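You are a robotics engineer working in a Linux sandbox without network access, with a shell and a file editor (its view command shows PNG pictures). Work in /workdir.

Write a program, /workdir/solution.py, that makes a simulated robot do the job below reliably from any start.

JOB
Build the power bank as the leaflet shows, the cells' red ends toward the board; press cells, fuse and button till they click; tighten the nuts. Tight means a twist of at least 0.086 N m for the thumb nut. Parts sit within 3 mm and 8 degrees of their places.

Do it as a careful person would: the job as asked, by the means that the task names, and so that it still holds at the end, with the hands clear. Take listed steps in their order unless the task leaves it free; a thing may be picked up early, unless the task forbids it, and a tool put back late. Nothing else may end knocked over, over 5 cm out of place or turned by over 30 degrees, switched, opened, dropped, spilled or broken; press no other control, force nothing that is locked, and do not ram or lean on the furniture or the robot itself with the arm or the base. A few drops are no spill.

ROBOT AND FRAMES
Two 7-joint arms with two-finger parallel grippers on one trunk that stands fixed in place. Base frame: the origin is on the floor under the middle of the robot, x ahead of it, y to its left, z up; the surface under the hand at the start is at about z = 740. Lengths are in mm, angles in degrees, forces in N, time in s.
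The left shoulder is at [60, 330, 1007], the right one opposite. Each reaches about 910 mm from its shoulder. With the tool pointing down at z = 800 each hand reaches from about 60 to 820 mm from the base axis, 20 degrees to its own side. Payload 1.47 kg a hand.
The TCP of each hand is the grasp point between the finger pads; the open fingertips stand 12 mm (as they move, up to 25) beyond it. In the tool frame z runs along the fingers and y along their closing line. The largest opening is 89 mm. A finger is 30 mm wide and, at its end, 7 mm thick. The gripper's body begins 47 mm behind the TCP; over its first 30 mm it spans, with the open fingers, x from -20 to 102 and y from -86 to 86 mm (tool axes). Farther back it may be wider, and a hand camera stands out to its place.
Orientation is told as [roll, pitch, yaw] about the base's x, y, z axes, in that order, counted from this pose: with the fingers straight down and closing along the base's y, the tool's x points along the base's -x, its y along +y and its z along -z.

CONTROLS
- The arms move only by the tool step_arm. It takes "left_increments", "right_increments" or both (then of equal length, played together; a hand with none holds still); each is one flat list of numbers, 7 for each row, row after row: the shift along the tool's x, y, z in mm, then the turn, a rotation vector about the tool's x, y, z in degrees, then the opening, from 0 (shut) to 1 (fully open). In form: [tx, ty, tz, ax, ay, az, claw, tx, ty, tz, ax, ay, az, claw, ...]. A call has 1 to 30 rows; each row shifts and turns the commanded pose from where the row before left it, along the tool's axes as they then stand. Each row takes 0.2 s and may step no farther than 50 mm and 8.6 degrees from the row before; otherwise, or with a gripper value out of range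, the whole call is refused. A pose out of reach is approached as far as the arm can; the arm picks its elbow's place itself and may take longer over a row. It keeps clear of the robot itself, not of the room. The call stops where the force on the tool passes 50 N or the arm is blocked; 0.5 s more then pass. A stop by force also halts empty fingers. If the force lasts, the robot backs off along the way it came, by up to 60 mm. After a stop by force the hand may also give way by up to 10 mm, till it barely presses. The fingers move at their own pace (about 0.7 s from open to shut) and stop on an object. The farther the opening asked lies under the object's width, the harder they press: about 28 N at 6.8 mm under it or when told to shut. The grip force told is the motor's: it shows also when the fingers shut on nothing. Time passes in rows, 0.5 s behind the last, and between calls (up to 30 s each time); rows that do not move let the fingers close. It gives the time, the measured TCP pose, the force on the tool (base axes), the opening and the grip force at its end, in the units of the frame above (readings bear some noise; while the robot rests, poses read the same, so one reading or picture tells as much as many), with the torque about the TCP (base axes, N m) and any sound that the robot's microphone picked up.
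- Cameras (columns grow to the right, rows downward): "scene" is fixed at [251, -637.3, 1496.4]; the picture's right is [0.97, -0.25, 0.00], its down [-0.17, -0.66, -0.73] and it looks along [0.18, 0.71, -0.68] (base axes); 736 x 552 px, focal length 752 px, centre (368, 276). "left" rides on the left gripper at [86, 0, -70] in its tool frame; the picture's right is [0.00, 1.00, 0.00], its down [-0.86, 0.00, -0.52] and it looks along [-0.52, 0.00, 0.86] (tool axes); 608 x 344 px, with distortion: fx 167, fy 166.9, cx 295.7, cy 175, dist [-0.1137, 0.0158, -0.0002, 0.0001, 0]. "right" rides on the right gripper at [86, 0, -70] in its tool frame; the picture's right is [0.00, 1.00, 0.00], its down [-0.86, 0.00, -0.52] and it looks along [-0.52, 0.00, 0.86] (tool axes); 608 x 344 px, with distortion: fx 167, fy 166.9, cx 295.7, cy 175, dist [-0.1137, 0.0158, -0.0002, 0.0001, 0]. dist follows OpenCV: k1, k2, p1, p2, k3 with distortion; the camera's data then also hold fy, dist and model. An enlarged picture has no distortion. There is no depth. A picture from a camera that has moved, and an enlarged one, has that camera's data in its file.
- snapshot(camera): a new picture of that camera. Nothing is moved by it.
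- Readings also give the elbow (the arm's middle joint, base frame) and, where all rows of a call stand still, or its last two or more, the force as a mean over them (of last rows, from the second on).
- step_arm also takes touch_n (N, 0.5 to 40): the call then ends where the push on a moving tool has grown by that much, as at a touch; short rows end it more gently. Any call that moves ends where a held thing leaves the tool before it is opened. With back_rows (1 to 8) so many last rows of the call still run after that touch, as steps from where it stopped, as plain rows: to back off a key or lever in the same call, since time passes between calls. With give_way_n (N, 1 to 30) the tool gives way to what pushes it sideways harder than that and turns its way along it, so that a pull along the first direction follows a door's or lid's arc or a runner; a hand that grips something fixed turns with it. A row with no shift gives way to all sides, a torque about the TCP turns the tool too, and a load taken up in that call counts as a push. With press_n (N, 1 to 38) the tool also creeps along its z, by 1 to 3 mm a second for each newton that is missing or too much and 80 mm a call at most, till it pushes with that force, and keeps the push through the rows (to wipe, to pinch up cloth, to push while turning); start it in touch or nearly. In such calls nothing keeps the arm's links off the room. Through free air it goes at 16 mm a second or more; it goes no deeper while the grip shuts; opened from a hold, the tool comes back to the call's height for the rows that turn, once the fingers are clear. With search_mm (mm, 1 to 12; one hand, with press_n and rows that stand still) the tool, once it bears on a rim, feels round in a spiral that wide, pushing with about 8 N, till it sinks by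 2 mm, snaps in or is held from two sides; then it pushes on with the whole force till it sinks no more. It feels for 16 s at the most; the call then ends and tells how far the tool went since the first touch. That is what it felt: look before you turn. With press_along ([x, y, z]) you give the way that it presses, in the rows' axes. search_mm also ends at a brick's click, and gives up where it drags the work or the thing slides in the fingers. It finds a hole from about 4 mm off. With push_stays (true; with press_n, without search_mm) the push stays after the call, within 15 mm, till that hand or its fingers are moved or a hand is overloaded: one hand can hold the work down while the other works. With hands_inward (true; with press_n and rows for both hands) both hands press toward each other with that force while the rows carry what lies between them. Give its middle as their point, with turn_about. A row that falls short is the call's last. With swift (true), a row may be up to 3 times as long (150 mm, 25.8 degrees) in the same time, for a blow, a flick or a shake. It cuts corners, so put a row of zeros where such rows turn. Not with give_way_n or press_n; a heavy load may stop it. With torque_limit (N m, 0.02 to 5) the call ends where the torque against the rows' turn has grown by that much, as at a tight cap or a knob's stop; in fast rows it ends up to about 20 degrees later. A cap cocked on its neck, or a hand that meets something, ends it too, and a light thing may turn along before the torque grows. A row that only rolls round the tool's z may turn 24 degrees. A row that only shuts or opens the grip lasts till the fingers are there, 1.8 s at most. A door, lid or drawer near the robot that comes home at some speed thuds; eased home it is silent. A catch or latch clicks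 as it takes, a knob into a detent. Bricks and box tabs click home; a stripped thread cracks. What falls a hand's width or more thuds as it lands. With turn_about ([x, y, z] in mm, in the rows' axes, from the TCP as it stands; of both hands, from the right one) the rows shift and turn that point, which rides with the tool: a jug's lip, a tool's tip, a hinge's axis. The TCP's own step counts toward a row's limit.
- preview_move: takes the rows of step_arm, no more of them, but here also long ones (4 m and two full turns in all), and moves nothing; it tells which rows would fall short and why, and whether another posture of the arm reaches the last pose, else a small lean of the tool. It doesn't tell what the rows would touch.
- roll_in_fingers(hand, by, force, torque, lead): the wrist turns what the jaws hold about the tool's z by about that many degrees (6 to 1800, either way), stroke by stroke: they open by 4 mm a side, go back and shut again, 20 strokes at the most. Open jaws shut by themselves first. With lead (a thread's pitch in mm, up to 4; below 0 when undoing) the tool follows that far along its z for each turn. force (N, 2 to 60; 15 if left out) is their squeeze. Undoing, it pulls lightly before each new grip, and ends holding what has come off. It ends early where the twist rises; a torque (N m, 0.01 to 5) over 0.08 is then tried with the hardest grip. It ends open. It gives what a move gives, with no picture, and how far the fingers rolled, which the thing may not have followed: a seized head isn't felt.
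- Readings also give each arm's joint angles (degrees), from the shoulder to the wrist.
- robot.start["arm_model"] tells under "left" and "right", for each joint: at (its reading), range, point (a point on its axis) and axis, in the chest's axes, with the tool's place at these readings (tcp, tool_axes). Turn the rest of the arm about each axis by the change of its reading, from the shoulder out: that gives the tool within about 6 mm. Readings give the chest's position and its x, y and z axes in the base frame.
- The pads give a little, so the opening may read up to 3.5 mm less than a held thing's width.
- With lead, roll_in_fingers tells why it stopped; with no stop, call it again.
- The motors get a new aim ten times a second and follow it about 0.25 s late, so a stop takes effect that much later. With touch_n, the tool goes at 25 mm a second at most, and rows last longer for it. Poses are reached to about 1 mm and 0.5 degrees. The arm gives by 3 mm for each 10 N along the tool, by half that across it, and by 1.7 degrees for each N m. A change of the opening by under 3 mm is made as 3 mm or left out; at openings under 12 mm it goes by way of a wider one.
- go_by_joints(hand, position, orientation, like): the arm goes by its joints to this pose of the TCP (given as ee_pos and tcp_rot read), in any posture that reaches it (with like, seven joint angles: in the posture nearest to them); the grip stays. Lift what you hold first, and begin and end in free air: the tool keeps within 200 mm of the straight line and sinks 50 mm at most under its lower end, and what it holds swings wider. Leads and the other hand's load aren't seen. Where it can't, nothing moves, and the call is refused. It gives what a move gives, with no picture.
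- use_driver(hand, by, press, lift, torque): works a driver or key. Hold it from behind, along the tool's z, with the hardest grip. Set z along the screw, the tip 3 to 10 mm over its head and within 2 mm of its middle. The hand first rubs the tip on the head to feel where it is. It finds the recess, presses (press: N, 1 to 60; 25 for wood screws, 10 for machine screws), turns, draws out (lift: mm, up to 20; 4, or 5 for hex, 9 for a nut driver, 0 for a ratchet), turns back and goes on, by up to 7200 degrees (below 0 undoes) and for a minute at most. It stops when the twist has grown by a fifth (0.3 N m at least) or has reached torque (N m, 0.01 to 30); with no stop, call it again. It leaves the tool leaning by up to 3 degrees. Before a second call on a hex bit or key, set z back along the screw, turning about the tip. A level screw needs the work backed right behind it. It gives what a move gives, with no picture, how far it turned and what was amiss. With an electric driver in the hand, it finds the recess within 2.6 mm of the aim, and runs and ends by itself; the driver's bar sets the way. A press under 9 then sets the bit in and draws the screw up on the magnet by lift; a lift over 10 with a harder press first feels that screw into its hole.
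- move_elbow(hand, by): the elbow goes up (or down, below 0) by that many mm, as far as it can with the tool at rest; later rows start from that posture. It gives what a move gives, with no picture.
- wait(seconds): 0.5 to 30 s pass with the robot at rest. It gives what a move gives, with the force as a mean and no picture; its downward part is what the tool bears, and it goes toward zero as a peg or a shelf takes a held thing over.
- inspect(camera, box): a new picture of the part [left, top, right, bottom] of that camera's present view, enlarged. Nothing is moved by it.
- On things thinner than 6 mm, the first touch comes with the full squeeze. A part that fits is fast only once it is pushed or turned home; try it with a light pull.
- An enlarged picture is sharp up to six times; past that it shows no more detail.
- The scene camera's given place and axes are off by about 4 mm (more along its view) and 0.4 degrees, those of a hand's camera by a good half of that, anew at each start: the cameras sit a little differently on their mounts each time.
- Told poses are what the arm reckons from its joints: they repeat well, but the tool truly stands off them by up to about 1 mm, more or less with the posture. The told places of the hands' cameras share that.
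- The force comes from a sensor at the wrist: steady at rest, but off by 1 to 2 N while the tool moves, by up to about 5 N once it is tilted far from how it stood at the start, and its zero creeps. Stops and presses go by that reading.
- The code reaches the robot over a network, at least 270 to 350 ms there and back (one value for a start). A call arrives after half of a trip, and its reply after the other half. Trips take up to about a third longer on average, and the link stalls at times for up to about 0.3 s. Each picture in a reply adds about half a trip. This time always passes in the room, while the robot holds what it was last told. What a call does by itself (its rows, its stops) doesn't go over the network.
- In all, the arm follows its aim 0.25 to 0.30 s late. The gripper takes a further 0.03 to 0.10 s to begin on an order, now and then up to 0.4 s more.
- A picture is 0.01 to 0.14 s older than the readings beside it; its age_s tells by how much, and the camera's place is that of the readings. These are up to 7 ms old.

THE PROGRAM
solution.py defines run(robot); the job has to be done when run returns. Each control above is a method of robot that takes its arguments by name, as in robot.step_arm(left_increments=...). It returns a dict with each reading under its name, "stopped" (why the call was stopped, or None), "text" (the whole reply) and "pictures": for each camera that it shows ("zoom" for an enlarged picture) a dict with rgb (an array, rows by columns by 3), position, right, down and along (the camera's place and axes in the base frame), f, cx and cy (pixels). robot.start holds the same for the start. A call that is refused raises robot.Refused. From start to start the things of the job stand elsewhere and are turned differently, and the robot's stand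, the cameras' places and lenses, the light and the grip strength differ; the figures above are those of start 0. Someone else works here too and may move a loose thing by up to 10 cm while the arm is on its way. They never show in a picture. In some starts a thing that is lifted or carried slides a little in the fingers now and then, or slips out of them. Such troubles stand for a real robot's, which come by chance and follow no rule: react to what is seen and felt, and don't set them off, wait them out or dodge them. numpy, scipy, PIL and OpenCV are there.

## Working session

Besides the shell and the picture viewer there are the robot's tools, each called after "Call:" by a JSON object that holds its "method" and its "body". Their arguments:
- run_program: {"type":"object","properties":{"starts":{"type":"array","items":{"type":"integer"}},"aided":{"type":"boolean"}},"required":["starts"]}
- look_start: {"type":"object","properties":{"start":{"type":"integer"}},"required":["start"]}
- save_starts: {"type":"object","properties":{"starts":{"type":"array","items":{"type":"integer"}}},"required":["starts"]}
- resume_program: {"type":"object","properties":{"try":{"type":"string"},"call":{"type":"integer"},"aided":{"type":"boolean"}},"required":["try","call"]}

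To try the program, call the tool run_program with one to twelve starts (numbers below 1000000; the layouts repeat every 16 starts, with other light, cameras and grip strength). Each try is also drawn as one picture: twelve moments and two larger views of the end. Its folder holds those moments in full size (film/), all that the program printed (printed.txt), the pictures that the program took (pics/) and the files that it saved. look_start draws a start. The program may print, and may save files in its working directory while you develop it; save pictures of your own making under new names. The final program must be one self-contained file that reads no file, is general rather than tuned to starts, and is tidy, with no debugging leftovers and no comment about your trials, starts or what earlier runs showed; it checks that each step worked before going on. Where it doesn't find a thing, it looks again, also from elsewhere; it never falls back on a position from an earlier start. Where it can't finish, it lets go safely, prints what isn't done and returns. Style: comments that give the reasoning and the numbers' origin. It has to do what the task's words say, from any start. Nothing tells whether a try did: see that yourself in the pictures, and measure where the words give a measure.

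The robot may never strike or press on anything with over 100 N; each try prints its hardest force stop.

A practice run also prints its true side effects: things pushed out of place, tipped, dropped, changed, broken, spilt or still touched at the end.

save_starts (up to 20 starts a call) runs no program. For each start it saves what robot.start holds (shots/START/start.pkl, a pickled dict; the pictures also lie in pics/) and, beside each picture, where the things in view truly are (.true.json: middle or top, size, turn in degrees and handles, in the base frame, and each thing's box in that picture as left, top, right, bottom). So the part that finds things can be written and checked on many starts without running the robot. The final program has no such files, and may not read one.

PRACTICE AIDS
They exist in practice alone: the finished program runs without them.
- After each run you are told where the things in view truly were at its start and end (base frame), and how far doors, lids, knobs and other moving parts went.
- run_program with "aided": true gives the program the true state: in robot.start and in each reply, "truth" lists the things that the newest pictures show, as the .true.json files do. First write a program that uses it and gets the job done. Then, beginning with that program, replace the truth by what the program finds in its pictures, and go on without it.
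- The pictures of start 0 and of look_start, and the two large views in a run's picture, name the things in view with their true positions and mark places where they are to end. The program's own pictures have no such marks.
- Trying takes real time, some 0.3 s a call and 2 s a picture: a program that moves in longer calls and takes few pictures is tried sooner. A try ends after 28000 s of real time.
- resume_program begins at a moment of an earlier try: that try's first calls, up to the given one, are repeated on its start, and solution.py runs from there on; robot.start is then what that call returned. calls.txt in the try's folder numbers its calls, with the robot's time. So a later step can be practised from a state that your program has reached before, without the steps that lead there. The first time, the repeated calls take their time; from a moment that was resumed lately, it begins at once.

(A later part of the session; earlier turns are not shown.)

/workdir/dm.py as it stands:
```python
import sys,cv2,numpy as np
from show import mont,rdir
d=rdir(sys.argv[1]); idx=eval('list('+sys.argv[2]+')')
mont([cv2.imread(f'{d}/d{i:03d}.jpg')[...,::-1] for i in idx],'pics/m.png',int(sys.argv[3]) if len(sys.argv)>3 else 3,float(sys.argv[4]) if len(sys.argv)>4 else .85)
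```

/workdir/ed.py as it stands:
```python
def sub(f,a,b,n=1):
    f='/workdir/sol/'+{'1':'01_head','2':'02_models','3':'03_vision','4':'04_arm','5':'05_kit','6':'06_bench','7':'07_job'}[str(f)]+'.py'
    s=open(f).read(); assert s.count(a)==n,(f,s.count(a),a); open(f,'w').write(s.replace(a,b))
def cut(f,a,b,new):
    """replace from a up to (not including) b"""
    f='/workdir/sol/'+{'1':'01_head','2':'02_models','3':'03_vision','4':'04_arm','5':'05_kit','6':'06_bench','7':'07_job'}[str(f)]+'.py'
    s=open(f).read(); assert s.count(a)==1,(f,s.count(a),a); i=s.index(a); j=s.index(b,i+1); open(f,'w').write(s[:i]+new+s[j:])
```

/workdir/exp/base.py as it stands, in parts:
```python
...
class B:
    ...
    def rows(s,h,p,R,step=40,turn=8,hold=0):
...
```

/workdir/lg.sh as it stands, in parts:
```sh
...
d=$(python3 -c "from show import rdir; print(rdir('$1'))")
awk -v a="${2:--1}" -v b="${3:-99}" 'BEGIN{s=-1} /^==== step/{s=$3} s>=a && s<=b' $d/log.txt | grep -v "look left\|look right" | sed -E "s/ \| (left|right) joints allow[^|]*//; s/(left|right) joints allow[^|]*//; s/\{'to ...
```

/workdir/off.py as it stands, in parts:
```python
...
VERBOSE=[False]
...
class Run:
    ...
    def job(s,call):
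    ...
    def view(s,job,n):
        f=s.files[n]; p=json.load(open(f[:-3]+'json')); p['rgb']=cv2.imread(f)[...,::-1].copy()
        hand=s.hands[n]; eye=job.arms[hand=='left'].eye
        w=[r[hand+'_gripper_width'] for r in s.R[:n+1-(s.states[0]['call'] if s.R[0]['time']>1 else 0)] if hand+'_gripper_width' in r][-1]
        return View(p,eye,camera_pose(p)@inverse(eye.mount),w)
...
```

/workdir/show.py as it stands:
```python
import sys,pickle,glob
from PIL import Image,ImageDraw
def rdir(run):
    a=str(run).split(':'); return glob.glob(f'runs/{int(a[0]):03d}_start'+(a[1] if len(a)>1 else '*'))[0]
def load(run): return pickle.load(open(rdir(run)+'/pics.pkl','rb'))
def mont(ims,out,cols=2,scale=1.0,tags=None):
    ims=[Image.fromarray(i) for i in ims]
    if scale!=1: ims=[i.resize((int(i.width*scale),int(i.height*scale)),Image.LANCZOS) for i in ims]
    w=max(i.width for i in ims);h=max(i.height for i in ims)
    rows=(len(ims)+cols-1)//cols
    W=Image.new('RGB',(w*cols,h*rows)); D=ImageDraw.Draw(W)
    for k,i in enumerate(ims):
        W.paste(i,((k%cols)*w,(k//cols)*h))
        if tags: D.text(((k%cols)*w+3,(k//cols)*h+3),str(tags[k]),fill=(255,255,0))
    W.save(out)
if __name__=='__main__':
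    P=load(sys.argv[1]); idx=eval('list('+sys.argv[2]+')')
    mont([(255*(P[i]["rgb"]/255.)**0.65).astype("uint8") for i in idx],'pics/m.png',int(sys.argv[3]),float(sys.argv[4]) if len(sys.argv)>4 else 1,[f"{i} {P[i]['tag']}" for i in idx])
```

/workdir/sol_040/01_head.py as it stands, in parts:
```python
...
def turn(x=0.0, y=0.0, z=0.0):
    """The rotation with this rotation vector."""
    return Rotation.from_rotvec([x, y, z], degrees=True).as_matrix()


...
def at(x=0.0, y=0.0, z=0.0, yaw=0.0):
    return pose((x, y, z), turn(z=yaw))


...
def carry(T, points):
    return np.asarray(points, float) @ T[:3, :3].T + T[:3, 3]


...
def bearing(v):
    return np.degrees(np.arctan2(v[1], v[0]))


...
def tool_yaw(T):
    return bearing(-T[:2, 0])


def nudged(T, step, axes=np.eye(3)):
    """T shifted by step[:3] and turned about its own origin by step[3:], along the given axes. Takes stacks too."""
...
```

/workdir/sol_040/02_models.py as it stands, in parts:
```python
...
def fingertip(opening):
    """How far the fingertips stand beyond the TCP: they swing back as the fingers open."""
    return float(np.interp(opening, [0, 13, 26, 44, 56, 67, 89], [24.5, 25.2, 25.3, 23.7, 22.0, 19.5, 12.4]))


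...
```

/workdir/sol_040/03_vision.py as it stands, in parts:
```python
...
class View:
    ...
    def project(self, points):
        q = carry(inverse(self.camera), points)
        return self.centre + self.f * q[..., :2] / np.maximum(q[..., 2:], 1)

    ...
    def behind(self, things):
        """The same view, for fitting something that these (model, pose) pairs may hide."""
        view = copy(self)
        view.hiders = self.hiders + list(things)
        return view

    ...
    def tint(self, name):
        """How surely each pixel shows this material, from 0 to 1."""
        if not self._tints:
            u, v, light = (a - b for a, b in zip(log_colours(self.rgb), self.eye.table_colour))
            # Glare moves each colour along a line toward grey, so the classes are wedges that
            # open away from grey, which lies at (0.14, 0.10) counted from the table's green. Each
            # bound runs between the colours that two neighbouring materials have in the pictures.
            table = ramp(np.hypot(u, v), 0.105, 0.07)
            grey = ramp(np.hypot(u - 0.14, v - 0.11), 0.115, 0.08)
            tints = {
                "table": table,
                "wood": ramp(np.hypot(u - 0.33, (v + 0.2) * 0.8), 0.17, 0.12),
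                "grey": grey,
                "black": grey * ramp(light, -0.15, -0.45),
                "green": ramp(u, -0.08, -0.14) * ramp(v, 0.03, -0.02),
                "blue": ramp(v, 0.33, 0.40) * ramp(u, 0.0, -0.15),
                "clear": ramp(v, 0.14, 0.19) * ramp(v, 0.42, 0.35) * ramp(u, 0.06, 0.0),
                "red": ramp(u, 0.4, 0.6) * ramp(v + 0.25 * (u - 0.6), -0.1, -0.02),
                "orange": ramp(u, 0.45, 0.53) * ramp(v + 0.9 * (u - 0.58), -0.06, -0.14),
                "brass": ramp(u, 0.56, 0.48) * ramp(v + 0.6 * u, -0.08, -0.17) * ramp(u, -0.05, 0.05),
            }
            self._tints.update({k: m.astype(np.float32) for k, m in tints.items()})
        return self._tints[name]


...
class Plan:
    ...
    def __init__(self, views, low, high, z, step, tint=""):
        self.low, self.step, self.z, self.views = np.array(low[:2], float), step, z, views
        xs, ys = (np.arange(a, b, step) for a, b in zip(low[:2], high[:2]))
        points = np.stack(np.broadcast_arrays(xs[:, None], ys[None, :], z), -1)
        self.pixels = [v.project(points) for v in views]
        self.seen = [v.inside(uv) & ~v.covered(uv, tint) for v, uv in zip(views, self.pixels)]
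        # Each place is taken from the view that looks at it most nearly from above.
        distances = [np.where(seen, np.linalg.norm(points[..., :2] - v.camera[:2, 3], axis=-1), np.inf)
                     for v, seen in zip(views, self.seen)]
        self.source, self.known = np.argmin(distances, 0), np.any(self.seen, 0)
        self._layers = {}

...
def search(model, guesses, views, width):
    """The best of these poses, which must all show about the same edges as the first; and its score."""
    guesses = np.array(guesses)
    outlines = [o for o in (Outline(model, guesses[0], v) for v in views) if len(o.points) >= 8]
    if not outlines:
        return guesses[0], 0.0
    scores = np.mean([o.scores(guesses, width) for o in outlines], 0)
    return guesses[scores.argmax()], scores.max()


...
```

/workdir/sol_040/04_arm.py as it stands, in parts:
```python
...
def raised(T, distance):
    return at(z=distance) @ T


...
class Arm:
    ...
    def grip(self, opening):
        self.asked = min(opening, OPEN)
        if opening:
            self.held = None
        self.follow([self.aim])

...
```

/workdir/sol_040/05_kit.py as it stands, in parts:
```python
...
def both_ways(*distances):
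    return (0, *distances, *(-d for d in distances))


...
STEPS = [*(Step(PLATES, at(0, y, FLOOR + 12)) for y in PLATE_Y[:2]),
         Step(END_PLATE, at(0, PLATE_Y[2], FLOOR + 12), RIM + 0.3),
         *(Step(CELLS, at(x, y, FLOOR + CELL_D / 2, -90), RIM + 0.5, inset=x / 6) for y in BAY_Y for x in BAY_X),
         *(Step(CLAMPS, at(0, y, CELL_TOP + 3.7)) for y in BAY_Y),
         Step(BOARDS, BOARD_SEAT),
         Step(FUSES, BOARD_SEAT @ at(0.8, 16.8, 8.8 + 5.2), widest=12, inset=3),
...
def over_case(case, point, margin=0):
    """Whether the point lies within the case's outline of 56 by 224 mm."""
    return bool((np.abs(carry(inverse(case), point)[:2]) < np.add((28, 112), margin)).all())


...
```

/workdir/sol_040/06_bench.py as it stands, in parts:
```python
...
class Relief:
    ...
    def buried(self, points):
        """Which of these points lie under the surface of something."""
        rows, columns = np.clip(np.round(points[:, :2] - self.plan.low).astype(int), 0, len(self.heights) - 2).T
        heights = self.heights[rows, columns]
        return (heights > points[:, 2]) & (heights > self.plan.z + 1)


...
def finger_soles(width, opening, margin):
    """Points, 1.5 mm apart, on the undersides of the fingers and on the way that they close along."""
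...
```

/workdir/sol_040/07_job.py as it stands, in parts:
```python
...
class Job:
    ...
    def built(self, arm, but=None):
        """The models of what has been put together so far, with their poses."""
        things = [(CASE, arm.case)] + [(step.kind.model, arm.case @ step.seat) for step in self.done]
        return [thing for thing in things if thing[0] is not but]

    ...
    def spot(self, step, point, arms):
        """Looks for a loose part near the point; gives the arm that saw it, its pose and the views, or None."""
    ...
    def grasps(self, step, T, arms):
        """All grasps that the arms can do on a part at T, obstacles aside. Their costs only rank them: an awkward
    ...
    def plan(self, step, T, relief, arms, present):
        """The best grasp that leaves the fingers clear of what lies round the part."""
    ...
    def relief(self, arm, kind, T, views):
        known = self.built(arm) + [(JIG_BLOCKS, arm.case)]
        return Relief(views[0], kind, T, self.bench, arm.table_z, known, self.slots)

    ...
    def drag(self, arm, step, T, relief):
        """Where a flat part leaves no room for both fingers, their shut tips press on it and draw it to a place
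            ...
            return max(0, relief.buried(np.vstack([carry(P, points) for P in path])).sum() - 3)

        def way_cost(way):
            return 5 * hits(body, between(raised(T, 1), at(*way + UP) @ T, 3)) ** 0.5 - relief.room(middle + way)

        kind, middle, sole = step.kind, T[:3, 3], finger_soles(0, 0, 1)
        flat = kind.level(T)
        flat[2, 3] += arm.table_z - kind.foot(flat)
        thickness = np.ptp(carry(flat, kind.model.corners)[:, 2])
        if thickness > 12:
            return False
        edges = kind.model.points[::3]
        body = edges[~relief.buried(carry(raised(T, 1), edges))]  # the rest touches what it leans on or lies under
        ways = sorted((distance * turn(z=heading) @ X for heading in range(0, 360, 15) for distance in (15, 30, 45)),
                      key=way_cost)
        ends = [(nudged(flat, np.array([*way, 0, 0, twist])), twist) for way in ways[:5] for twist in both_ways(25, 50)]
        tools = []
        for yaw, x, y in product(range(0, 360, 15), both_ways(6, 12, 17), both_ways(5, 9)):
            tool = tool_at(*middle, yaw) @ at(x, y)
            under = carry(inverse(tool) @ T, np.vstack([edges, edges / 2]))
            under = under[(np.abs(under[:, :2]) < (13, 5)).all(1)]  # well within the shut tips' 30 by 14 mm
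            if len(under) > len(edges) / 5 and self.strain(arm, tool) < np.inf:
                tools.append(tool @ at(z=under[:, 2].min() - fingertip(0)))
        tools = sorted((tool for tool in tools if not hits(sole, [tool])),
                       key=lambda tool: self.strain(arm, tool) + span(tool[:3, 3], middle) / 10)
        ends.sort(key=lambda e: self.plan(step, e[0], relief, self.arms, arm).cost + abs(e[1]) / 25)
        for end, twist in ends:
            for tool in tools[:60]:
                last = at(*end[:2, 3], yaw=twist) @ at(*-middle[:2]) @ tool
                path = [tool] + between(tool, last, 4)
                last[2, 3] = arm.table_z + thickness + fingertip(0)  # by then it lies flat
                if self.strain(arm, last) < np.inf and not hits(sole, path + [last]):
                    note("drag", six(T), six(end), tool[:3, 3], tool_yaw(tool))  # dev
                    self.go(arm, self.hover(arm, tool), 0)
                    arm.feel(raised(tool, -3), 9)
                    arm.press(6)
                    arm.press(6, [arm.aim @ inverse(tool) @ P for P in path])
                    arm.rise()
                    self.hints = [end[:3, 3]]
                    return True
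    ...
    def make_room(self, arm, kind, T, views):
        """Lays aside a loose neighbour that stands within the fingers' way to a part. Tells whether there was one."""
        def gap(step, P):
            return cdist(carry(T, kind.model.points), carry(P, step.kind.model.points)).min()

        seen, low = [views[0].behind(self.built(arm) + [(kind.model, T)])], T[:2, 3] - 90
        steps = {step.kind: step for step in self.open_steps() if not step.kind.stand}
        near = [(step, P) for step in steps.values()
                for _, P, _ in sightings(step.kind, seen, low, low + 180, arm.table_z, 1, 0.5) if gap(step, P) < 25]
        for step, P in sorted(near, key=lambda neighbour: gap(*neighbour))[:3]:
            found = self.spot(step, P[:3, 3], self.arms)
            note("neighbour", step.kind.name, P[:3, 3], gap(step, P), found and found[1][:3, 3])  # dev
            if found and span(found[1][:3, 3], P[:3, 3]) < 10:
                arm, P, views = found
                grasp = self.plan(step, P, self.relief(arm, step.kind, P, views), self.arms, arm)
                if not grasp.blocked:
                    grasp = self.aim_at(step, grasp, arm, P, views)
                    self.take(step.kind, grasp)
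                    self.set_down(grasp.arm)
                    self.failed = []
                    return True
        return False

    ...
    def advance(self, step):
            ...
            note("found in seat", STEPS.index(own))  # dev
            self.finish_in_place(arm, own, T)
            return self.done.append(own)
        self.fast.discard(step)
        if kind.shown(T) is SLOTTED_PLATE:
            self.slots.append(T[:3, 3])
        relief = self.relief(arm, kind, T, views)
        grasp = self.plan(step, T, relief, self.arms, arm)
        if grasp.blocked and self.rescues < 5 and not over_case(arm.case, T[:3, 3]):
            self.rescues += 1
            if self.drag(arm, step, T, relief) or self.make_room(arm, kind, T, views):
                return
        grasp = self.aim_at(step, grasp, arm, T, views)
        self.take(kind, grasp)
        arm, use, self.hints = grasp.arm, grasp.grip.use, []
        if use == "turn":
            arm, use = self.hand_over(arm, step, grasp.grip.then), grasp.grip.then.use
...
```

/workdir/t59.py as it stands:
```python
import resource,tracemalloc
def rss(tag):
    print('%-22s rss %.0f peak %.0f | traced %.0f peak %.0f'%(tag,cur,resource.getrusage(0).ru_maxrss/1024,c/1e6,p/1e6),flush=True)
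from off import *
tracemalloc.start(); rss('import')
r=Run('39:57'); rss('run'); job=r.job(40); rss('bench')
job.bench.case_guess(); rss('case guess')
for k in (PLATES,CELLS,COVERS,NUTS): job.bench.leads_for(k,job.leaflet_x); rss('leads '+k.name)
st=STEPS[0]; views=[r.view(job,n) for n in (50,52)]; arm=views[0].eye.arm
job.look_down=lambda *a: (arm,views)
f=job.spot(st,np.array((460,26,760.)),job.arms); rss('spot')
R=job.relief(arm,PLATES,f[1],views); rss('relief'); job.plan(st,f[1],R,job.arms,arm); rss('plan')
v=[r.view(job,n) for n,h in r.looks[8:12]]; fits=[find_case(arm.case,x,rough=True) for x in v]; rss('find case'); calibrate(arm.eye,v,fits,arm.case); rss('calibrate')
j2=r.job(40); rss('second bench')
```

```bash
cd /workdir && python3 - <<'E'
from ed import *
sub(3,'''            self._tints.update({k: m.astype(np.float32) for k, m in tints.items()})
        return self._tints[name]
''','''            self._tints.update({k: np.round(255 * m).astype(np.uint8) for k, m in tints.items()})  # to save memory
        return self._tints[name] / np.float32(255)
''')
sub(3,'''    scores = np.mean([o.scores(guesses, width) for o in outlines], 0)
''','''    batches = np.array_split(guesses, len(guesses) // 600 + 1)  # all at once would take hundreds of megabytes
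    scores = np.concatenate([np.mean([o.scores(batch, width) for o in outlines], 0) for batch in batches])
''')
sub(3,"self.pixels = [v.project(points) for v in views]","self.pixels = [v.project(points).astype(np.float32) for v in views]")
E
python3 t59.py; python3 t58.py 2>&1 | cut -c1-200 | head -4; grep -n "INJECTED\|SETBACK\|GAVE\|@ plan\|set down\|==== " runs/040_start50/log.txt | cut -c1-130
```

```text
import                 rss 87 peak 87 | traced 0 peak 0
run                    rss 102 peak 102 | traced 11 peak 12
bench                  rss 174 peak 174 | traced 62 peak 77
case guess             rss 179 peak 179 | traced 62 peak 80
leads contact plate    rss 174 peak 219 | traced 62 peak 116
leads cell             rss 174 peak 219 | traced 62 peak 103
leads cover            rss 174 peak 219 | traced 62 peak 103
leads thumb nut        rss 202 peak 219 | traced 62 peak 116
spot                   rss 195 peak 287 | traced 71 peak 178
relief                 rss 195 peak 287 | traced 73 peak 78
plan                   rss 196 peak 287 | traced 75 peak 75
find case              rss 225 peak 287 | traced 85 peak 151
calibrate              rss 225 peak 287 | traced 85 peak 152
second bench           rss 252 peak 287 | traced 135 peak 150
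39:57 0.7s [  3. -28.  22.] up [-0.  1. -0.] shift [0.88 0.   0.47] w 54.5 cost 5.6 open 63.5 tilt 0 yaw -178 False
39:60 0.3s [ 10. -74.  27.] up [-0.44  0.76  0.49] shift [0. 0. 1.] w 24.0 cost 14.1 open 29.6 tilt 29 yaw 142 True
39:60 0.6s [  3. -78.  23.] up [ 0.31 -0.95 -0.08] shift [0. 0. 1.] w 24.0 cost 16.8 open 29.6 tilt 4 yaw -58 True
shift 13.250101662673398 True
44:==== step 0 contact plate call 38 t121.4 cpu 40
52:  @ plan left seat 0.18 12.5 [377.99  85.39 784.67] 180.0 
56:  @ plan left seat 0.18 12.5 [377.64  85.57 784.37] -179.99 
64:INJECTED DROP contact plate 23.11 [508.1  -40.26 842.12]
65:  @ SETBACK it slipped out of the fingers 
72:  @ plan left shift 3.82 12.5 [509.19 -39.71 809.18] -175.73 [d006]
76:  @ plan left shift 3.83 12.5 [506.84 -40.13 809.36] -174.96 [d008]
81:  @ set down [340.   -60.   763.78  45.51 -78.71  23.56] 
92:  @ plan left shift 4.01 33.0 [356.12 -75.82 765.93] 134.99 [d011]
96:  @ plan left shift 4.01 33.0 [356.47 -75.66 765.52] 134.99 [d013]
101:  @ set down [ 440.   -180.    741.25   33.9  -107.23 -107.23] 
112:  @ plan left turn 0.22 58.0 [ 446.27 -189.67  763.69] 125.26 
116:  @ plan left turn 0.22 58.0 [ 446.63 -190.04  763.43] 125.09 
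137:INJECTED DROP contact plate 18.5 [508.17 -40.1  842.58]
138:  @ SETBACK it slipped out of the fingers 
145:  @ plan right shift 3.98 12.5 [511.26 -38.38 814.07] -175.38 [d021]
149:  @ plan right shift 3.92 12.5 [513.72 -37.52 811.08] -177.0 [d023]
154:  @ set down [390.   -50.   761.99  -3.83 150.56   1.  ] 
165:  @ plan right seat 0.09 12.5 [393.15 -51.07 779.4 ] -176.98 
169:  @ plan right seat 0.09 12.5 [393.64 -50.4  784.33] -177.15 
236:==== step 1 contact plate call 166 t515.4 cpu 375
244:  @ plan right seat 0.15 12.5 [378.25   5.27 784.16] 179.79 
248:  @ plan right seat 0.15 12.5 [378.33   5.45 784.51] 179.73 
256:INJECTED DROP contact plate 27.12 [508.34  30.05 842.25]
257:  @ SETBACK it slipped out of the fingers 
264:  @ plan right shift 4.95 33.0 [511.58  24.45 801.93] -159.86 [d048]
268:  @ plan right shift 4.84 33.0 [511.18  25.5  800.37] -161.09 [d050]
273:  @ SETBACK the fingers did not close on it as they should 
281:  @ plan right shift 4.47 33.0 [512.62  12.5  794.3 ] -167.77 [d053]
285:  @ plan right shift 4.41 33.0 [512.25  13.19 795.71] -168.3 [d055]
290:  @ set down [ 410.   -220.    748.45   74.91  -75.61  -94.84] 
301:  @ plan right turn 3.17 52.2 [ 420.39 -223.12  763.94] 162.09 [d058]
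305:  @ plan right turn 3.13 52.2 [ 420.8  -223.43  763.28] 162.27 [d060]
326:INJECTED DROP contact plate 17.36 [508.07  29.64 841.9 ]
327:  @ SETBACK it slipped out of the fingers 
334:  @ plan right turn 2.32 54.6 [516.78   6.66 781.23] -0.1 [d065]
342:  @ plan right turn 1.73 54.6 [517.73   6.16 781.46] -0.04 [d068]
346:  @ plan right turn 1.68 54.6 [517.37   6.83 781.46] -0.13 [d070]
372:  @ SETBACK its seat could not be made out 
373:  @ set down [340.   -60.   751.7    0.    -0.   140.05] 
389:  @ plan left seat 0.06 12.5 [339.32 -60.36 781.98] 140.1 
393:  @ plan left seat 0.06 12.5 [339.36 -60.27 781.52] 140.07 
412:==== step 2 contact plate call 288 t815.6 cpu 444
420:  @ plan left seat 0.08 12.5 [377.87  45.4  787.79] -180.0 
424:  @ plan left seat 0.08 12.5 [377.85  45.42 787.7 ] 179.98 
432:INJECTED DROP contact plate 11.74 [508.28  98.89 845.19]
433:  @ SETBACK it slipped out of the fingers 
440:  @ plan left turn 17.33 58.0 [499.62  78.09 781.45] -179.87 [d087]
444:  @ plan left turn 17.23 58.0 [500.07  78.2  781.94] 179.96 [d089]
447:  @ SETBACK the fingers met something on the way down 
455:  @ plan left turn 22.43 54.6 [499.86  78.28 780.87] -179.9 [d092]
459:  @ plan left turn 22.04 52.2 [499.68  78.07 781.61] 179.98 [d094]
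464:  @ SETBACK the fingers met something on the way down 
478:  @ plan left seat 0.12 12.5 [506.63  55.94 813.32] 90.23 
482:  @ plan left seat 0.12 12.5 [507.21  55.04 814.36] 90.49 
487:  @ SETBACK the fingers did not close on it as they should 
495:  @ plan left seat 0.11 12.5 [492.64  68.89 809.62] 89.96 
499:  @ plan left seat 0.11 12.5 [492.27  68.76 809.24] 89.96 
504:  @ SETBACK the fingers did not close on it as they should 
512:  @ plan left shift 23.64 58.0 [505.3   78.03 783.04] -179.98 [d109]
516:  @ plan left shift 23.45 58.0 [505.37  77.89 782.04] 179.92 [d111]
519:  @ SETBACK the fingers met something on the way down 
527:  @ plan left shift 26.85 52.2 [510.06  78.54 782.69] -179.62 [d114]
531:  @ plan left turn 27.63 52.2 [498.95  78.36 780.94] -179.65 [d116]
535:  @ plan left turn 27.03 52.2 [499.32  78.32 781.69] -179.56 [d118]
538:  @ SETBACK the fingers met something on the way down 
546:  @ plan left shift 26.95 52.2 [505.37  78.43 781.73] -179.93 [d121]
550:  @ plan left shift 28.13 54.6 [505.48  78.08 781.87] -179.95 [d123]
555:  @ SETBACK the fingers met something on the way down 
563:  @ plan left shift 29.55 52.2 [510.21  78.49 782.61] -179.61 [d126]
567:  @ plan left shift 29.0 59.14 [496.08  80.17 779.48] -163.12 [d128]
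571:  @ plan left shift 28.69 59.14 [497.05  80.16 779.01] -163.56 [d130]
574:  @ SETBACK the fingers met something on the way down 
683:GAVE UP dev: step too long
```

```bash
cd /workdir && sed -n '346,388p;433,504p' runs/040_start50/log.txt | sed -E "s/ (left|right) joints allow[^|]*//" | grep -v "look " | cut -c1-175
```

```text
  @ plan right turn 1.68 54.6 [517.37   6.83 781.46] -0.13 [d070]
#240 t708.7 r 1  [538.7, 5.8, 825.3] [-0.2, 26.0, -0.1] F [-0.1, -0.1, 0.0] w 54.8 J3 26 J7 -143
#241 t712.6 r 15 {'touch_n': 3} [516.4, 6.4, 780.3] [-0.2, 25.6, -0.1] F [-0.3, 0.0, 1.3] w 54.8 J3 26 J7 -143
#242 t714.4 r 1  [517.0, 6.4, 780.8] [0.1, 25.3, 0.0] F [1.5, 1.6, 3.5] w 49.2 J3 26 J7 -143
#243 t715.9 r 3  [540.1, 6.1, 828.3] [0.0, 25.4, 0.0] F [0.2, 0.1, 0.0] w 48.8 J3 26 J7 -143
#244 t722.9 r 30  [465.4, -14.8, 863.2] [0.3, -23.9, 171.4] F [0.0, -0.1, -0.2] w 48.8 J3 -2 J7 33
#245 t726.7 r 14  [433.2, -23.1, 867.3] [-0.2, -45.1, 90.2] F [0.2, -0.2, 0.0] w 48.8 J3 -4 J7 56
#246 t730.2 l 13  [396.9, 66.7, 927.0] [45.2, 0.1, 179.8] F [-0.2, 0.3, -0.5] w 14.4 J3 -63 J7 -3
#248 t732.4 l 4  [432.6, 35.5, 895.5] [45.2, 0.1, 179.8] F [-0.2, -0.3, -0.6] w 14.4 J3 -87 J7 -11
  @ offered [ 0.58 -1.13 -0.12 -0.88 -0.7  -0.01] 0.82 [d071]
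  @ offered [d072]
#250 t734.4 l 1  [433.4, 29.7, 890.7] [44.3, -0.3, 179.8] F [-0.3, -0.6, -0.2] w 14.4 J3 -90 J7 -10
#251 t736.7 l 7 {'touch_n': 3} [432.3, 21.5, 880.5] [44.3, -0.3, 179.8] F [-0.2, -0.2, 0.0] w 14.4 J3 -94 J7 -10
#252 t738.0 l 1  [432.4, 21.5, 880.6] [44.3, -0.2, 179.8] F [-0.6, 0.1, -0.2] w 3.2 J3 -94 J7 -10
#253 t739.3 r 1  [433.3, -22.9, 867.2] [-0.1, -45.2, 90.2] F [0.2, -0.2, 0.2] w 61.2 J3 -4 J7 56
#254 t740.6 r 2  [432.5, -65.4, 909.0] [-0.1, -45.1, 90.0] F [0.1, 0.0, 0.3] w 61.2 J3 -7 J7 62
#255 t744.3 r 14  [299.4, -500.7, 1001.3] [0.1, -0.1, 144.9] F [0.0, 0.0, 0.1] w 61.2 J3 -30 J7 21
#256 t746.6 l 7  [442.5, 29.7, 841.6] [-0.2, 0.0, 179.9] F [-0.4, 0.2, -0.2] w 3.2 J3 -128 J7 54
#257 t750.0 l 12  [460.0, 330.3, 979.3] [0.1, -0.1, 179.8] F [-0.3, 0.1, -0.4] w 2.8 J3 -137 J7 -12
#258 t753.9 l go_by_joints {'position': [460.21391710337673, 330.30544537080834, 979.65], 'orientation': [0, 0, 180], 'like': [0, 0, 0, 115, 0, 65, 0]} [460.3, 330.0, 979.8] [
#259 t758.0 l 12  [506.2, 28.7, 843.5] [0.2, 0.1, -179.9] F [-0.2, 0.0, -0.5] w 2.8 J3 16 J7 40
  @ in hand [  0.15   0.    29.88  -0.   179.81   0.  ] [  0.1    0.14  30.15   0.   179.82   0.  ] 0.73 [d073]
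  @ sight [507.68   4.74 741.1    0.01  -0.     0.46] 0.27 [d074]
  @ SETBACK its seat could not be made out 
  @ set down [340.   -60.   751.7    0.    -0.   140.05] 
#261 t762.4 l 7  [338.7, -59.5, 842.3] [0.1, 0.3, 140.0] F [-0.1, 0.2, -0.5] w 2.8 J3 28 J7 21
#262 t767.3 l 21 {'touch_n': 3} [338.7, -60.1, 782.6] [0.1, 0.3, 140.0] F [-0.4, 0.3, -0.1] w 2.8 J3 25 J7 25| stopped in row 20 (left hand): TOUCH
#263 t768.6 l 1  [338.6, -60.1, 782.5] [0.1, 0.3, 140.0] F [-0.2, 0.1, -0.2] w 12.8 J3 25 J7 25
#264 t770.1 l 3  [338.8, -59.8, 824.5] [0.1, 0.3, 140.0] F [-0.3, 0.1, -0.5] w 12.8 J3 28 J7 22
#265 t772.8 l 8  [507.9, 4.9, 823.8] [0.0, 0.1, 90.0] F [-0.4, 0.2, -0.4] w 46.0 J3 28 J7 -42
#266 t776.3 l 13 {'touch_n': 3} [507.6, 5.1, 800.4] [0.0, 0.1, 90.0] F [-0.2, 0.2, 0.3] w 46.0 J3 27 J7 -41| stopped in row 13 (left hand): TOUCH
#267 t778.1 l 2 {'press_n': 12, 'press_along': [-0.06984829256084141, 0.09654129502058732, 0.99287511519833]} [508.8, 4.2, 799.0] [-0.1, 0.0, 89.9] F [-2.1, 0.9, 10.8] w 47.6 
#268 t780.0 l 2  [507.0, 5.4, 817.0] [0.2, 0.0, 90.0] F [-0.3, 0.1, -0.3] w 46.0 J3 28 J7 -42
#269 t781.3 l 1  [506.6, 5.5, 825.1] [0.1, 0.0, 90.0] F [-0.1, 0.3, -0.2] w 46.0 J3 28 J7 -42
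#270 t783.6 l 7  [296.3, 14.4, 855.0] [-0.1, 0.0, 119.7] F [-0.1, 0.1, -0.2] w 88.8 J3 37 J7 -11
#272 t786.0 l 4  [340.4, -60.0, 854.5] [0.0, 0.0, 120.1] F [-0.4, 0.4, -0.3] w 88.8 J3 36 J7 2
  @ spot contact plate [339.32 -60.36 751.81   0.01   0.01 140.1 ] 0.87 [d075]
  @ spot contact plate [339.32 -60.36 751.81   0.01   0.01 140.1 ] 0.87 [d076]
  @ SETBACK it slipped out of the fingers 
#302 t843.1 l 5  [433.4, 141.5, 855.0] [0.0, 0.2, 149.7] F [-0.5, 0.5, -0.3] w 88.8 J3 22 J7 -4
#304 t845.4 l 4  [507.9, 98.9, 854.2] [0.0, 0.0, 149.8] F [0.1, 0.3, -0.4] w 88.8 J3 21 J7 2
  @ spot contact plate [499.35  78.11 756.68 -87.64 -87.92  55.17] 0.61 [d085]
  @ spot contact plate [499.35  78.11 756.68 -87.64 -87.92  55.17] 0.61 [d086]
  @ plan left turn 17.33 58.0 [499.62  78.09 781.45] -179.87 [d087]
#306 t859.8 l 8  [476.9, 78.0, 828.9] [0.1, 25.7, -179.8] F [-0.4, 0.1, -0.3] w 58.0 J3 8 J7 80
  @ measure [499.74  78.21 757.19 -87.62 -87.7   55.13] [499.75  78.23 757.17 -87.62 -87.71  55.14] 0.89 0.81 [d088]
  @ plan left turn 17.23 58.0 [500.07  78.2  781.94] 179.96 [d089]
#308 t863.1 l 1  [478.6, 77.5, 824.9] [-0.5, 25.7, 180.0] F [-0.2, 0.2, -0.4] w 58.0 J3 8 J7 81
#309 t865.0 l 15 {'touch_n': 3} [485.4, 77.7, 811.1] [-0.6, 25.7, 180.0] F [-1.1, 0.4, 0.9] w 58.0 J3 6 J7 84| stopped in row 5 (left hand): TOUCH
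  @ SETBACK the fingers met something on the way down 
#310 t866.3 l 1  [485.6, 77.7, 828.1] [-0.5, 25.7, -180.0] F [-0.3, 0.1, -0.3] w 58.0 J3 8 J7 79
#311 t869.0 l 8  [424.7, 121.1, 855.4] [0.2, 0.1, 149.8] F [-0.1, 0.2, -0.4] w 88.8 J3 17 J7 -1
#313 t871.4 l 4  [499.3, 78.0, 854.7] [0.2, 0.0, 149.8] F [-0.3, 0.4, -0.3] w 88.8 J3 17 J7 4
  @ spot contact plate [499.1   78.21 756.12 -87.07 -86.95  56.  ] 0.7 [d090]
  @ spot contact plate [499.1   78.21 756.12 -87.07 -86.95  56.  ] 0.7 [d091]
  @ plan left turn 22.43 54.6 [499.86  78.28 780.87] -179.9 [d092]
#315 t885.6 l 8  [477.2, 78.3, 828.1] [0.4, 24.6, -179.8] F [-0.1, 0.1, -0.4] w 54.8 J3 3 J7 76
  @ measure [499.72  78.09 756.77 -88.78 -88.86  54.18] [500.02  78.08 756.84 -88.74 -88.75  54.21] 0.77 0.81 [d093]
  @ plan left turn 22.04 52.2 [499.68  78.07 781.61] 179.98 [d094]
#317 t888.7 l 1  [477.3, 78.2, 828.2] [0.4, 24.6, -179.8] F [-0.3, 0.2, -0.3] w 60.0 J3 3 J7 76
#318 t890.0 l 1  [477.3, 78.2, 828.2] [0.4, 24.6, -179.8] F [-0.3, 0.0, -0.4] w 52.0 J3 3 J7 76
#319 t891.1 l 1  [477.4, 78.3, 823.6] [-0.1, 27.2, -180.0] F [-0.2, 0.0, -0.4] w 52.0 J3 0 J7 85
#320 t893.0 l 15 {'touch_n': 3} [484.1, 77.5, 811.6] [-0.3, 27.2, 179.9] F [-1.5, 0.0, 1.0] w 52.0 J3 -0 J7 88| stopped in row 5 (left hand): TOUCH
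  @ SETBACK the fingers met something on the way down 
#321 t894.3 l 1  [484.1, 78.5, 828.3] [-0.2, 27.2, 180.0] F [-0.4, 0.2, -0.3] w 52.0 J3 1 J7 83
#322 t897.2 l 9  [424.2, 121.3, 855.7] [0.3, 0.0, 150.0] F [-0.3, 0.3, -0.3] w 88.8 J3 10 J7 -0
#324 t899.5 l 4  [499.0, 77.4, 854.2] [0.2, 0.0, 150.0] F [-0.6, 0.4, -0.3] w 88.8 J3 10 J7 2
  @ spot contact plate [498.98  78.29 755.59  86.31 -86.52 -55.9 ] 0.63 [d095]
  @ spot contact plate [498.98  78.29 755.59  86.31 -86.52 -55.9 ] 0.63 [d096]
  @ spot contact plate [507.6   77.83 754.5   -0.    -0.   -89.84] 0.66 [d097]
  @ spot contact plate [507.6   77.83 754.5   -0.    -0.   -89.84] 0.66 [d098]
  @ spot contact plate [506.08  74.57 773.97   0.     0.    87.58] 0.36 [d099]
  @ spot contact plate [506.08  74.57 773.97   0.     0.    87.58] 0.36 [d100]
  @ spot contact plate [506.63  55.93 780.16  -0.01   0.01  90.22] 0.5 [d101]
  @ spot contact plate [506.63  55.93 780.16  -0.01   0.01  90.22] 0.5 [d102]
  @ plan left seat 0.12 12.5 [506.63  55.94 813.32] 90.23 
#326 t914.3 l 9  [506.5, 55.8, 848.2] [-0.1, -0.2, 90.1] F [-0.4, 0.1, -0.4] w 12.8 J3 18 J7 -52
  @ measure [507.2   55.87 781.19  -0.05  -0.03  90.47] [507.25  55.04 781.19  -0.06  -0.04  90.49] 0.61 0.67 [d103]
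  @ plan left seat 0.12 12.5 [507.21  55.04 814.36] 90.49 
#328 t916.9 l 1  [506.1, 54.7, 843.9] [-0.1, -0.3, 90.7] F [-0.1, 0.0, -0.4] w 12.8 J3 18 J7 -52
#329 t919.8 l 10 {'touch_n': 3} [507.4, 54.5, 814.2] [-0.1, 0.3, 90.6] F [-0.2, 0.2, -0.4] w 12.8 J3 17 J7 -51
#330 t921.1 l 1  [507.4, 54.5, 814.4] [-0.1, 0.3, 90.6] F [-0.3, 0.1, -0.3] w 0.0 J3 17 J7 -51
#331 t922.5 l 1  [507.4, 54.5, 814.4] [-0.1, 0.3, 90.6] F [-0.3, 0.2, -0.5] w 12.0 J3 17 J7 -51
  @ SETBACK the fingers did not close on it as they should 
#332 t923.5 l 1  [506.9, 54.7, 824.2] [-0.1, 0.3, 90.6] F [0.1, -0.3, -0.4] w 12.0 J3 18 J7 -52
#333 t926.5 l 9  [431.8, 99.4, 854.6] [0.1, 0.0, 150.0] F [-0.3, -0.1, -0.4] w 88.8 J3 13 J7 2
#335 t928.9 l 4  [506.2, 55.4, 855.1] [0.1, -0.1, 149.9] F [-0.5, 0.0, -0.4] w 88.8 J3 13 J7 5
  @ spot contact plate [492.64  68.89 776.45   0.01  -0.01  89.96] 0.55 [d104]
  @ spot contact plate [492.64  68.89 776.45   0.01  -0.01  89.96] 0.55 [d105]
  @ plan left seat 0.11 12.5 [492.64  68.89 809.62] 89.96 
#337 t941.7 l 9  [491.8, 68.8, 844.9] [-0.2, -0.3, 89.7] F [-0.4, 0.1, -0.4] w 12.8 J3 21 J7 -53
  @ measure [492.4   68.86 776.07   0.01   0.01  90.15] [492.27  68.76 776.07   0.01   0.01  89.96] 0.44 0.7 [d106]
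  @ plan left seat 0.11 12.5 [492.27  68.76 809.24] 89.96 
#339 t944.3 l 1  [492.1, 67.6, 841.0] [-0.2, -0.3, 89.8] F [-0.4, 0.1, -0.7] w 12.8 J3 21 J7 -53
#340 t947.4 l 10 {'touch_n': 3} [492.1, 68.5, 810.2] [-0.1, 0.2, 89.8] F [-0.2, 0.2, -0.3] w 12.8 J3 20 J7 -52
#341 t948.7 l 1  [492.1, 68.5, 810.1] [-0.1, 0.2, 90.3] F [-0.3, 0.2, 0.0] w 0.0 J3 20 J7 -51
#342 t950.0 l 1  [492.1, 68.5, 810.1] [-0.1, 0.2, 90.3] F [-0.3, 0.3, -0.2] w 12.0 J3 20 J7 -51
  @ SETBACK the fingers did not close on it as they should 
```

```bash
cd /workdir && python3 dm.py 40:50 '[73,74,85,88,87,104]' 2 1; grep -h "@ sight" runs/03[0-9]_start*/log.txt runs/040*/log.txt | python3 -c "
import sys,re,numpy as np
m=np.array([float(re.search(r'\] ([\d.]+)',l)[1]) for l in sys.stdin]); print(len(m),np.percentile(m,[0.1,0.5,1,2,5,25,50]),(m<.3).sum(),(m<.35).sum(),(m<.4).sum())"
```

```text
1413 [0.24412 0.2706  0.4912  0.56    0.59    0.67    0.71   ] 9 10 11
```

View /workdir/pics/m.png

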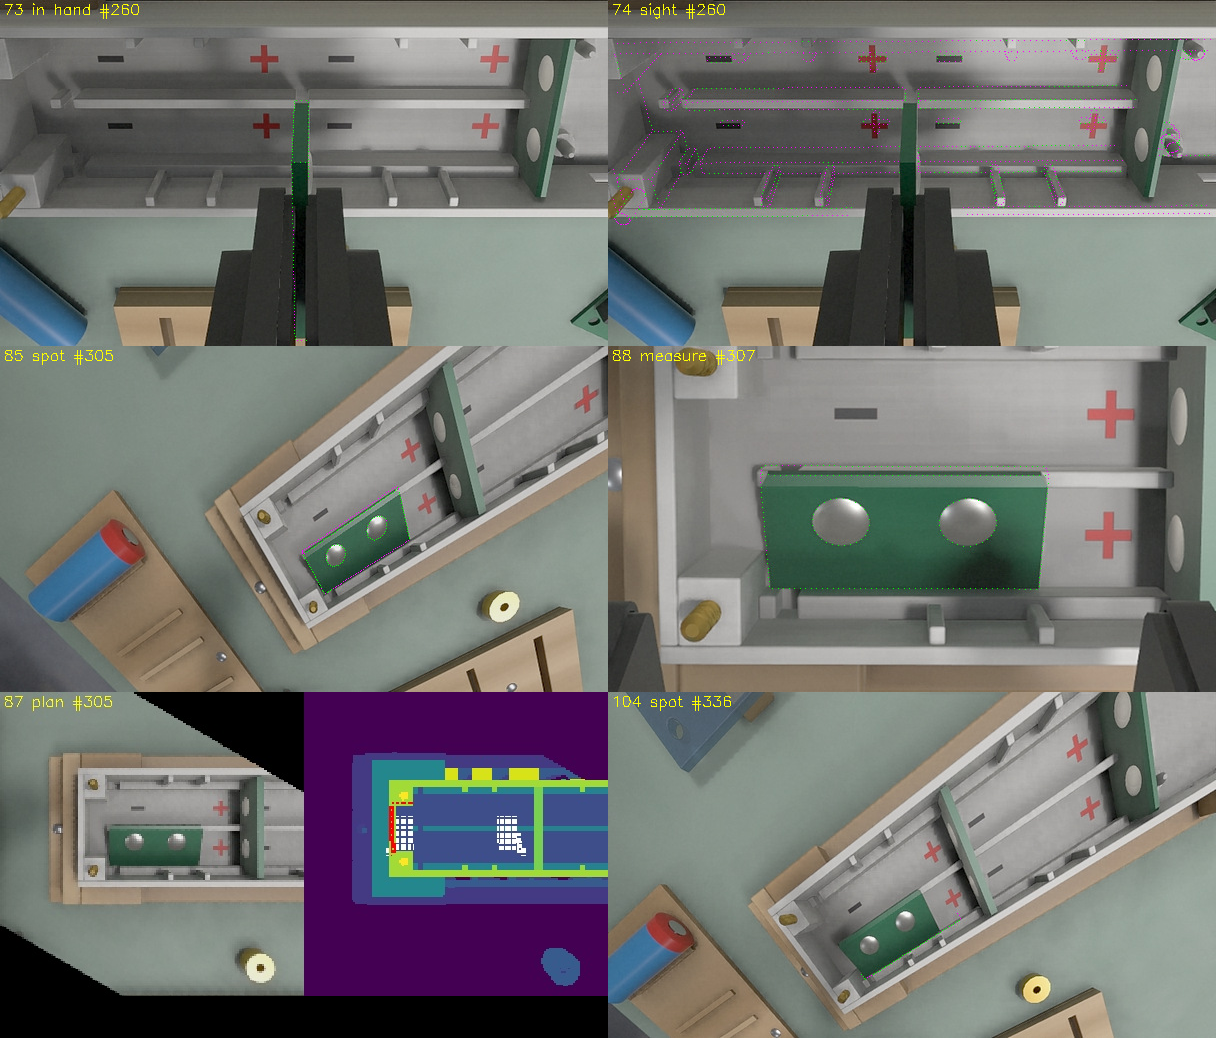

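```bash
cd /workdir && python3 - <<'E'
from ed import *
cut(7,'''        thickness = np.ptp(carry(flat''','''        tools = []
''','''        if np.ptp(carry(flat, kind.model.corners)[:, 2]) > 12:  # thicker parts may roll, and shoot out from under
            return False
        headings, distances, twists = range(0, 360, 15), (15, 30, 45), both_ways(25, 50)
        if over_case(arm.case, middle):  # it can only slide along the walls, leaning as it does
            flat, headings, distances, twists = T, bearing(arm.case[:3, 1]) + np.array([0, 180]), (8, 15, 22), [0]
        edges = kind.model.points[::3]
        body = edges[~relief.buried(carry(raised(T, 1), edges))]  # the rest touches what it leans on or lies under
        ways = sorted((distance * turn(z=heading) @ X for heading in headings for distance in distances), key=way_cost)
        ways = [way for way in ways[:5] if way_cost(way) < way_cost(ways[0]) + 12]
        ends = [(nudged(flat, np.array([*way, 0, 0, twist])), twist) for way in ways for twist in twists]
''')
sub(7,'''                last[2, 3] = arm.table_z + thickness + fingertip(0)  # by then it lies flat
''','''                last[2, 3] = min(last[2, 3], carry(end, edges)[:, 2].max() + fingertip(0))  # it may sink on the way
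''')
sub(7,"if grasp.blocked and self.rescues < 5 and not over_case(arm.case, T[:3, 3]):","if grasp.blocked and self.rescues < 5:")
sub(7,'''        seen, low = [views[0].behind(self.built(arm) + [(kind.model, T)])], T[:2, 3] - 90
''','''        if over_case(arm.case, T[:3, 3]):
            return False
        seen, low = [views[0].behind(self.built(arm) + [(kind.model, T)])], T[:2, 3] - 90
''')
E
cat > t60.py <<'E'
from off import *
import unittest.mock as M
VERBOSE[0]=False
def test(name,call,ns,p,si,done=None):
    global note
    r=Run(name); job=r.job(call); st=STEPS[si]; kind=st.kind
    if done is not None: job.done=[STEPS[i] for i in done]
    views=[r.view(job,n) for n in ns]; arm=views[0].eye.arm
    job.look_down=lambda *a: (arm,views)
    T=job.spot(st,np.array(p,float),job.arms)[1]; R=job.relief(arm,kind,T,views)
    g=job.plan(st,T,R,job.arms,arm); print(name,(T[:3,3]-arm.case[:3,3]).round(),'cost %.1f'%g.cost,g.blocked)
    job.go=lambda a,t,o=None: print('   go',t[:3,3].round(1),round(tool_yaw(t)))
    arm.feel=lambda t,n: print('   feel tip z',round(t[2,3]+3-fingertip(0)-740,1)); arm.press=lambda *a: None; arm.rise=lambda: None
    t=time.time(); ok=job.drag(arm,st,T,R); print('   drag',ok,'%.1fs'%(time.time()-t))
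    if ok:
        E=T.copy(); E[:3,3]=job.hints[0]; g=job.plan(st,E,R,job.arms,arm); print('   way',(E-T)[:3,3].round(1),'then cost %.1f'%g.cost,g.blocked)
test('40:50',300,(303,305),(499,78,757),2)
test('39:60',40,(52,54),(418,-69,760),0)
test('39:60',40,(94,96),(411,-73,760),0)
E
python3 t60.py; awk 'length>120 && !/# dev$/{print FILENAME": "FNR": "length}' sol/*.py
```

```text
40:50 [-9. 73. 17.] cost 17.3 True
   go [504.3  78.1 824.5] 90
   feel tip z 21.2
   drag True 2.9s
   way [ 0. -8.  0.] then cost 13.5 True
39:60 [ 10. -74.  27.] cost 14.1 True
   go [418.4 -68.9 836.7] -150
   feel tip z 37.2
   drag True 1.2s
   way [0. 8. 0.] then cost 13.0 True
39:60 [  3. -78.  23.] cost 16.8 True
   go [411.3 -73.4 825.3] -150
   feel tip z 25.8
   drag True 3.1s
   way [ 0. 15.  0.] then cost 14.7 True
```

```bash
cd /workdir && cat > t61.py <<'E'
from off import *
def test(name,call,ns,p,si,ds):
    r=Run(name); job=r.job(call); st=STEPS[si]; kind=st.kind
    views=[r.view(job,n) for n in ns]; arm=views[0].eye.arm
    job.look_down=lambda *a: (arm,views)
    T=job.spot(st,np.array(p,float),job.arms)[1]; R=job.relief(arm,kind,T,views)
    edges=kind.model.points[::3]; body=edges[~R.buried(carry(raised(T,1),edges))]
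    for d in ds:
        E=at(y=d)@T; rows=[]
        for g in job.grasps(st,E,job.arms):
            for gap in (4.5,1.6):
                o=max(g.grip.width+2*gap,12.5); pts=carry(g.tool,finger_soles(g.grip.width,o,0)); b=R.buried(pts)
                rows.append((b.sum(),round(g.cost,1),g.grip.use,round(g.grip.width),gap,'tilt %.0f'%np.degrees(np.arccos(-g.tool[2,2])),(g.tool[:3,3]-arm.case[:3,3]).round(),'hit',np.unique((pts[b]-arm.case[:3,3]).round(-0)[:,1:].round(),axis=0)[:3].tolist()))
        rows.sort(key=lambda r:r[0]+r[1])
        print(name,d,'body hits',R.buried(carry(raised(E,1),body)).sum(),len(rows))
        for x in rows[:2]: print('    ',*x)
test('40:50',300,(303,305),(499,78,757),2,(0,-8,-15,-22))
test('39:60',40,(94,96),(411,-73,760),0,(0,8,15,22,30))
E
python3 t61.py
```

```text
40:50 0 body hits 0 650
     113 0.1 turn 49 4.5 tilt 26 [-9. 73. 42.] hit [[99.0, 28.0], [100.0, 28.0], [102.0, 28.0]]
     113 0.2 turn 49 4.5 tilt 26 [-9. 73. 42.] hit [[99.0, 28.0], [100.0, 28.0], [102.0, 28.0]]
40:50 -8 body hits 1 680
     57 5.1 shift 49 1.6 tilt 26 [-1. 65. 46.] hit [[23.0, 30.0], [23.0, 31.0], [23.0, 32.0]]
     57 5.1 shift 49 1.6 tilt 26 [-1. 65. 46.] hit [[23.0, 30.0], [23.0, 31.0], [23.0, 32.0]]
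40:50 -15 body hits 1 690
     105 5.1 shift 49 4.5 tilt 26 [-1. 58. 46.] hit [[22.0, 19.0], [22.0, 20.0], [22.0, 21.0]]
     105 5.1 shift 49 4.5 tilt 26 [-1. 58. 46.] hit [[22.0, 19.0], [22.0, 20.0], [22.0, 21.0]]
40:50 -22 body hits 10 690
     63 4.6 shift 49 4.5 tilt 0 [-9. 51. 43.] hit [[23.0, 20.0], [24.0, 20.0], [26.0, 20.0]]
     63 4.6 shift 49 1.6 tilt 0 [-9. 51. 43.] hit [[23.0, 20.0], [24.0, 20.0], [26.0, 20.0]]
39:60 0 body hits 0 574
     52 5.0 shift 24 1.6 tilt 4 [  7. -79.  54.] hit [[-85.0, 28.0], [-84.0, 28.0], [-83.0, 28.0]]
     52 5.1 shift 24 1.6 tilt 4 [  7. -79.  54.] hit [[-85.0, 28.0], [-84.0, 28.0], [-83.0, 28.0]]
39:60 8 body hits 2 574
     50 5.5 shift 24 1.6 tilt 18 [ 17. -87.  55.] hit [[-113.0, 36.0], [-112.0, 35.0], [-112.0, 36.0]]
     50 5.7 shift 24 1.6 tilt 18 [ 17. -87.  55.] hit [[-113.0, 36.0], [-112.0, 35.0], [-112.0, 36.0]]
39:60 15 body hits 6 576
     32 5.5 shift 24 4.5 tilt 18 [ 17. -80.  55.] hit [[-110.0, 37.0], [-109.0, 37.0], [-107.0, 37.0]]
     32 5.5 shift 24 1.6 tilt 18 [ 17. -80.  55.] hit [[-109.0, 37.0], [-107.0, 37.0], [-106.0, 36.0]]
39:60 22 body hits 5 582
     25 5.5 shift 24 4.5 tilt 18 [ 17. -73.  55.] hit [[-100.0, 37.0], [-99.0, 37.0], [-71.0, 29.0]]
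     25 5.7 shift 24 4.5 tilt 18 [ 17. -73.  55.] hit [[-100.0, 37.0], [-99.0, 37.0], [-71.0, 29.0]]
39:60 30 body hits 6 584
     23 5.5 shift 24 4.5 tilt 18 [ 17. -65.  55.] hit [[-63.0, 29.0], [-62.0, 29.0], [-61.0, 28.0]]
     23 5.7 shift 24 4.5 tilt 18 [ 17. -65.  55.] hit [[-63.0, 29.0], [-62.0, 29.0], [-61.0, 28.0]]
```

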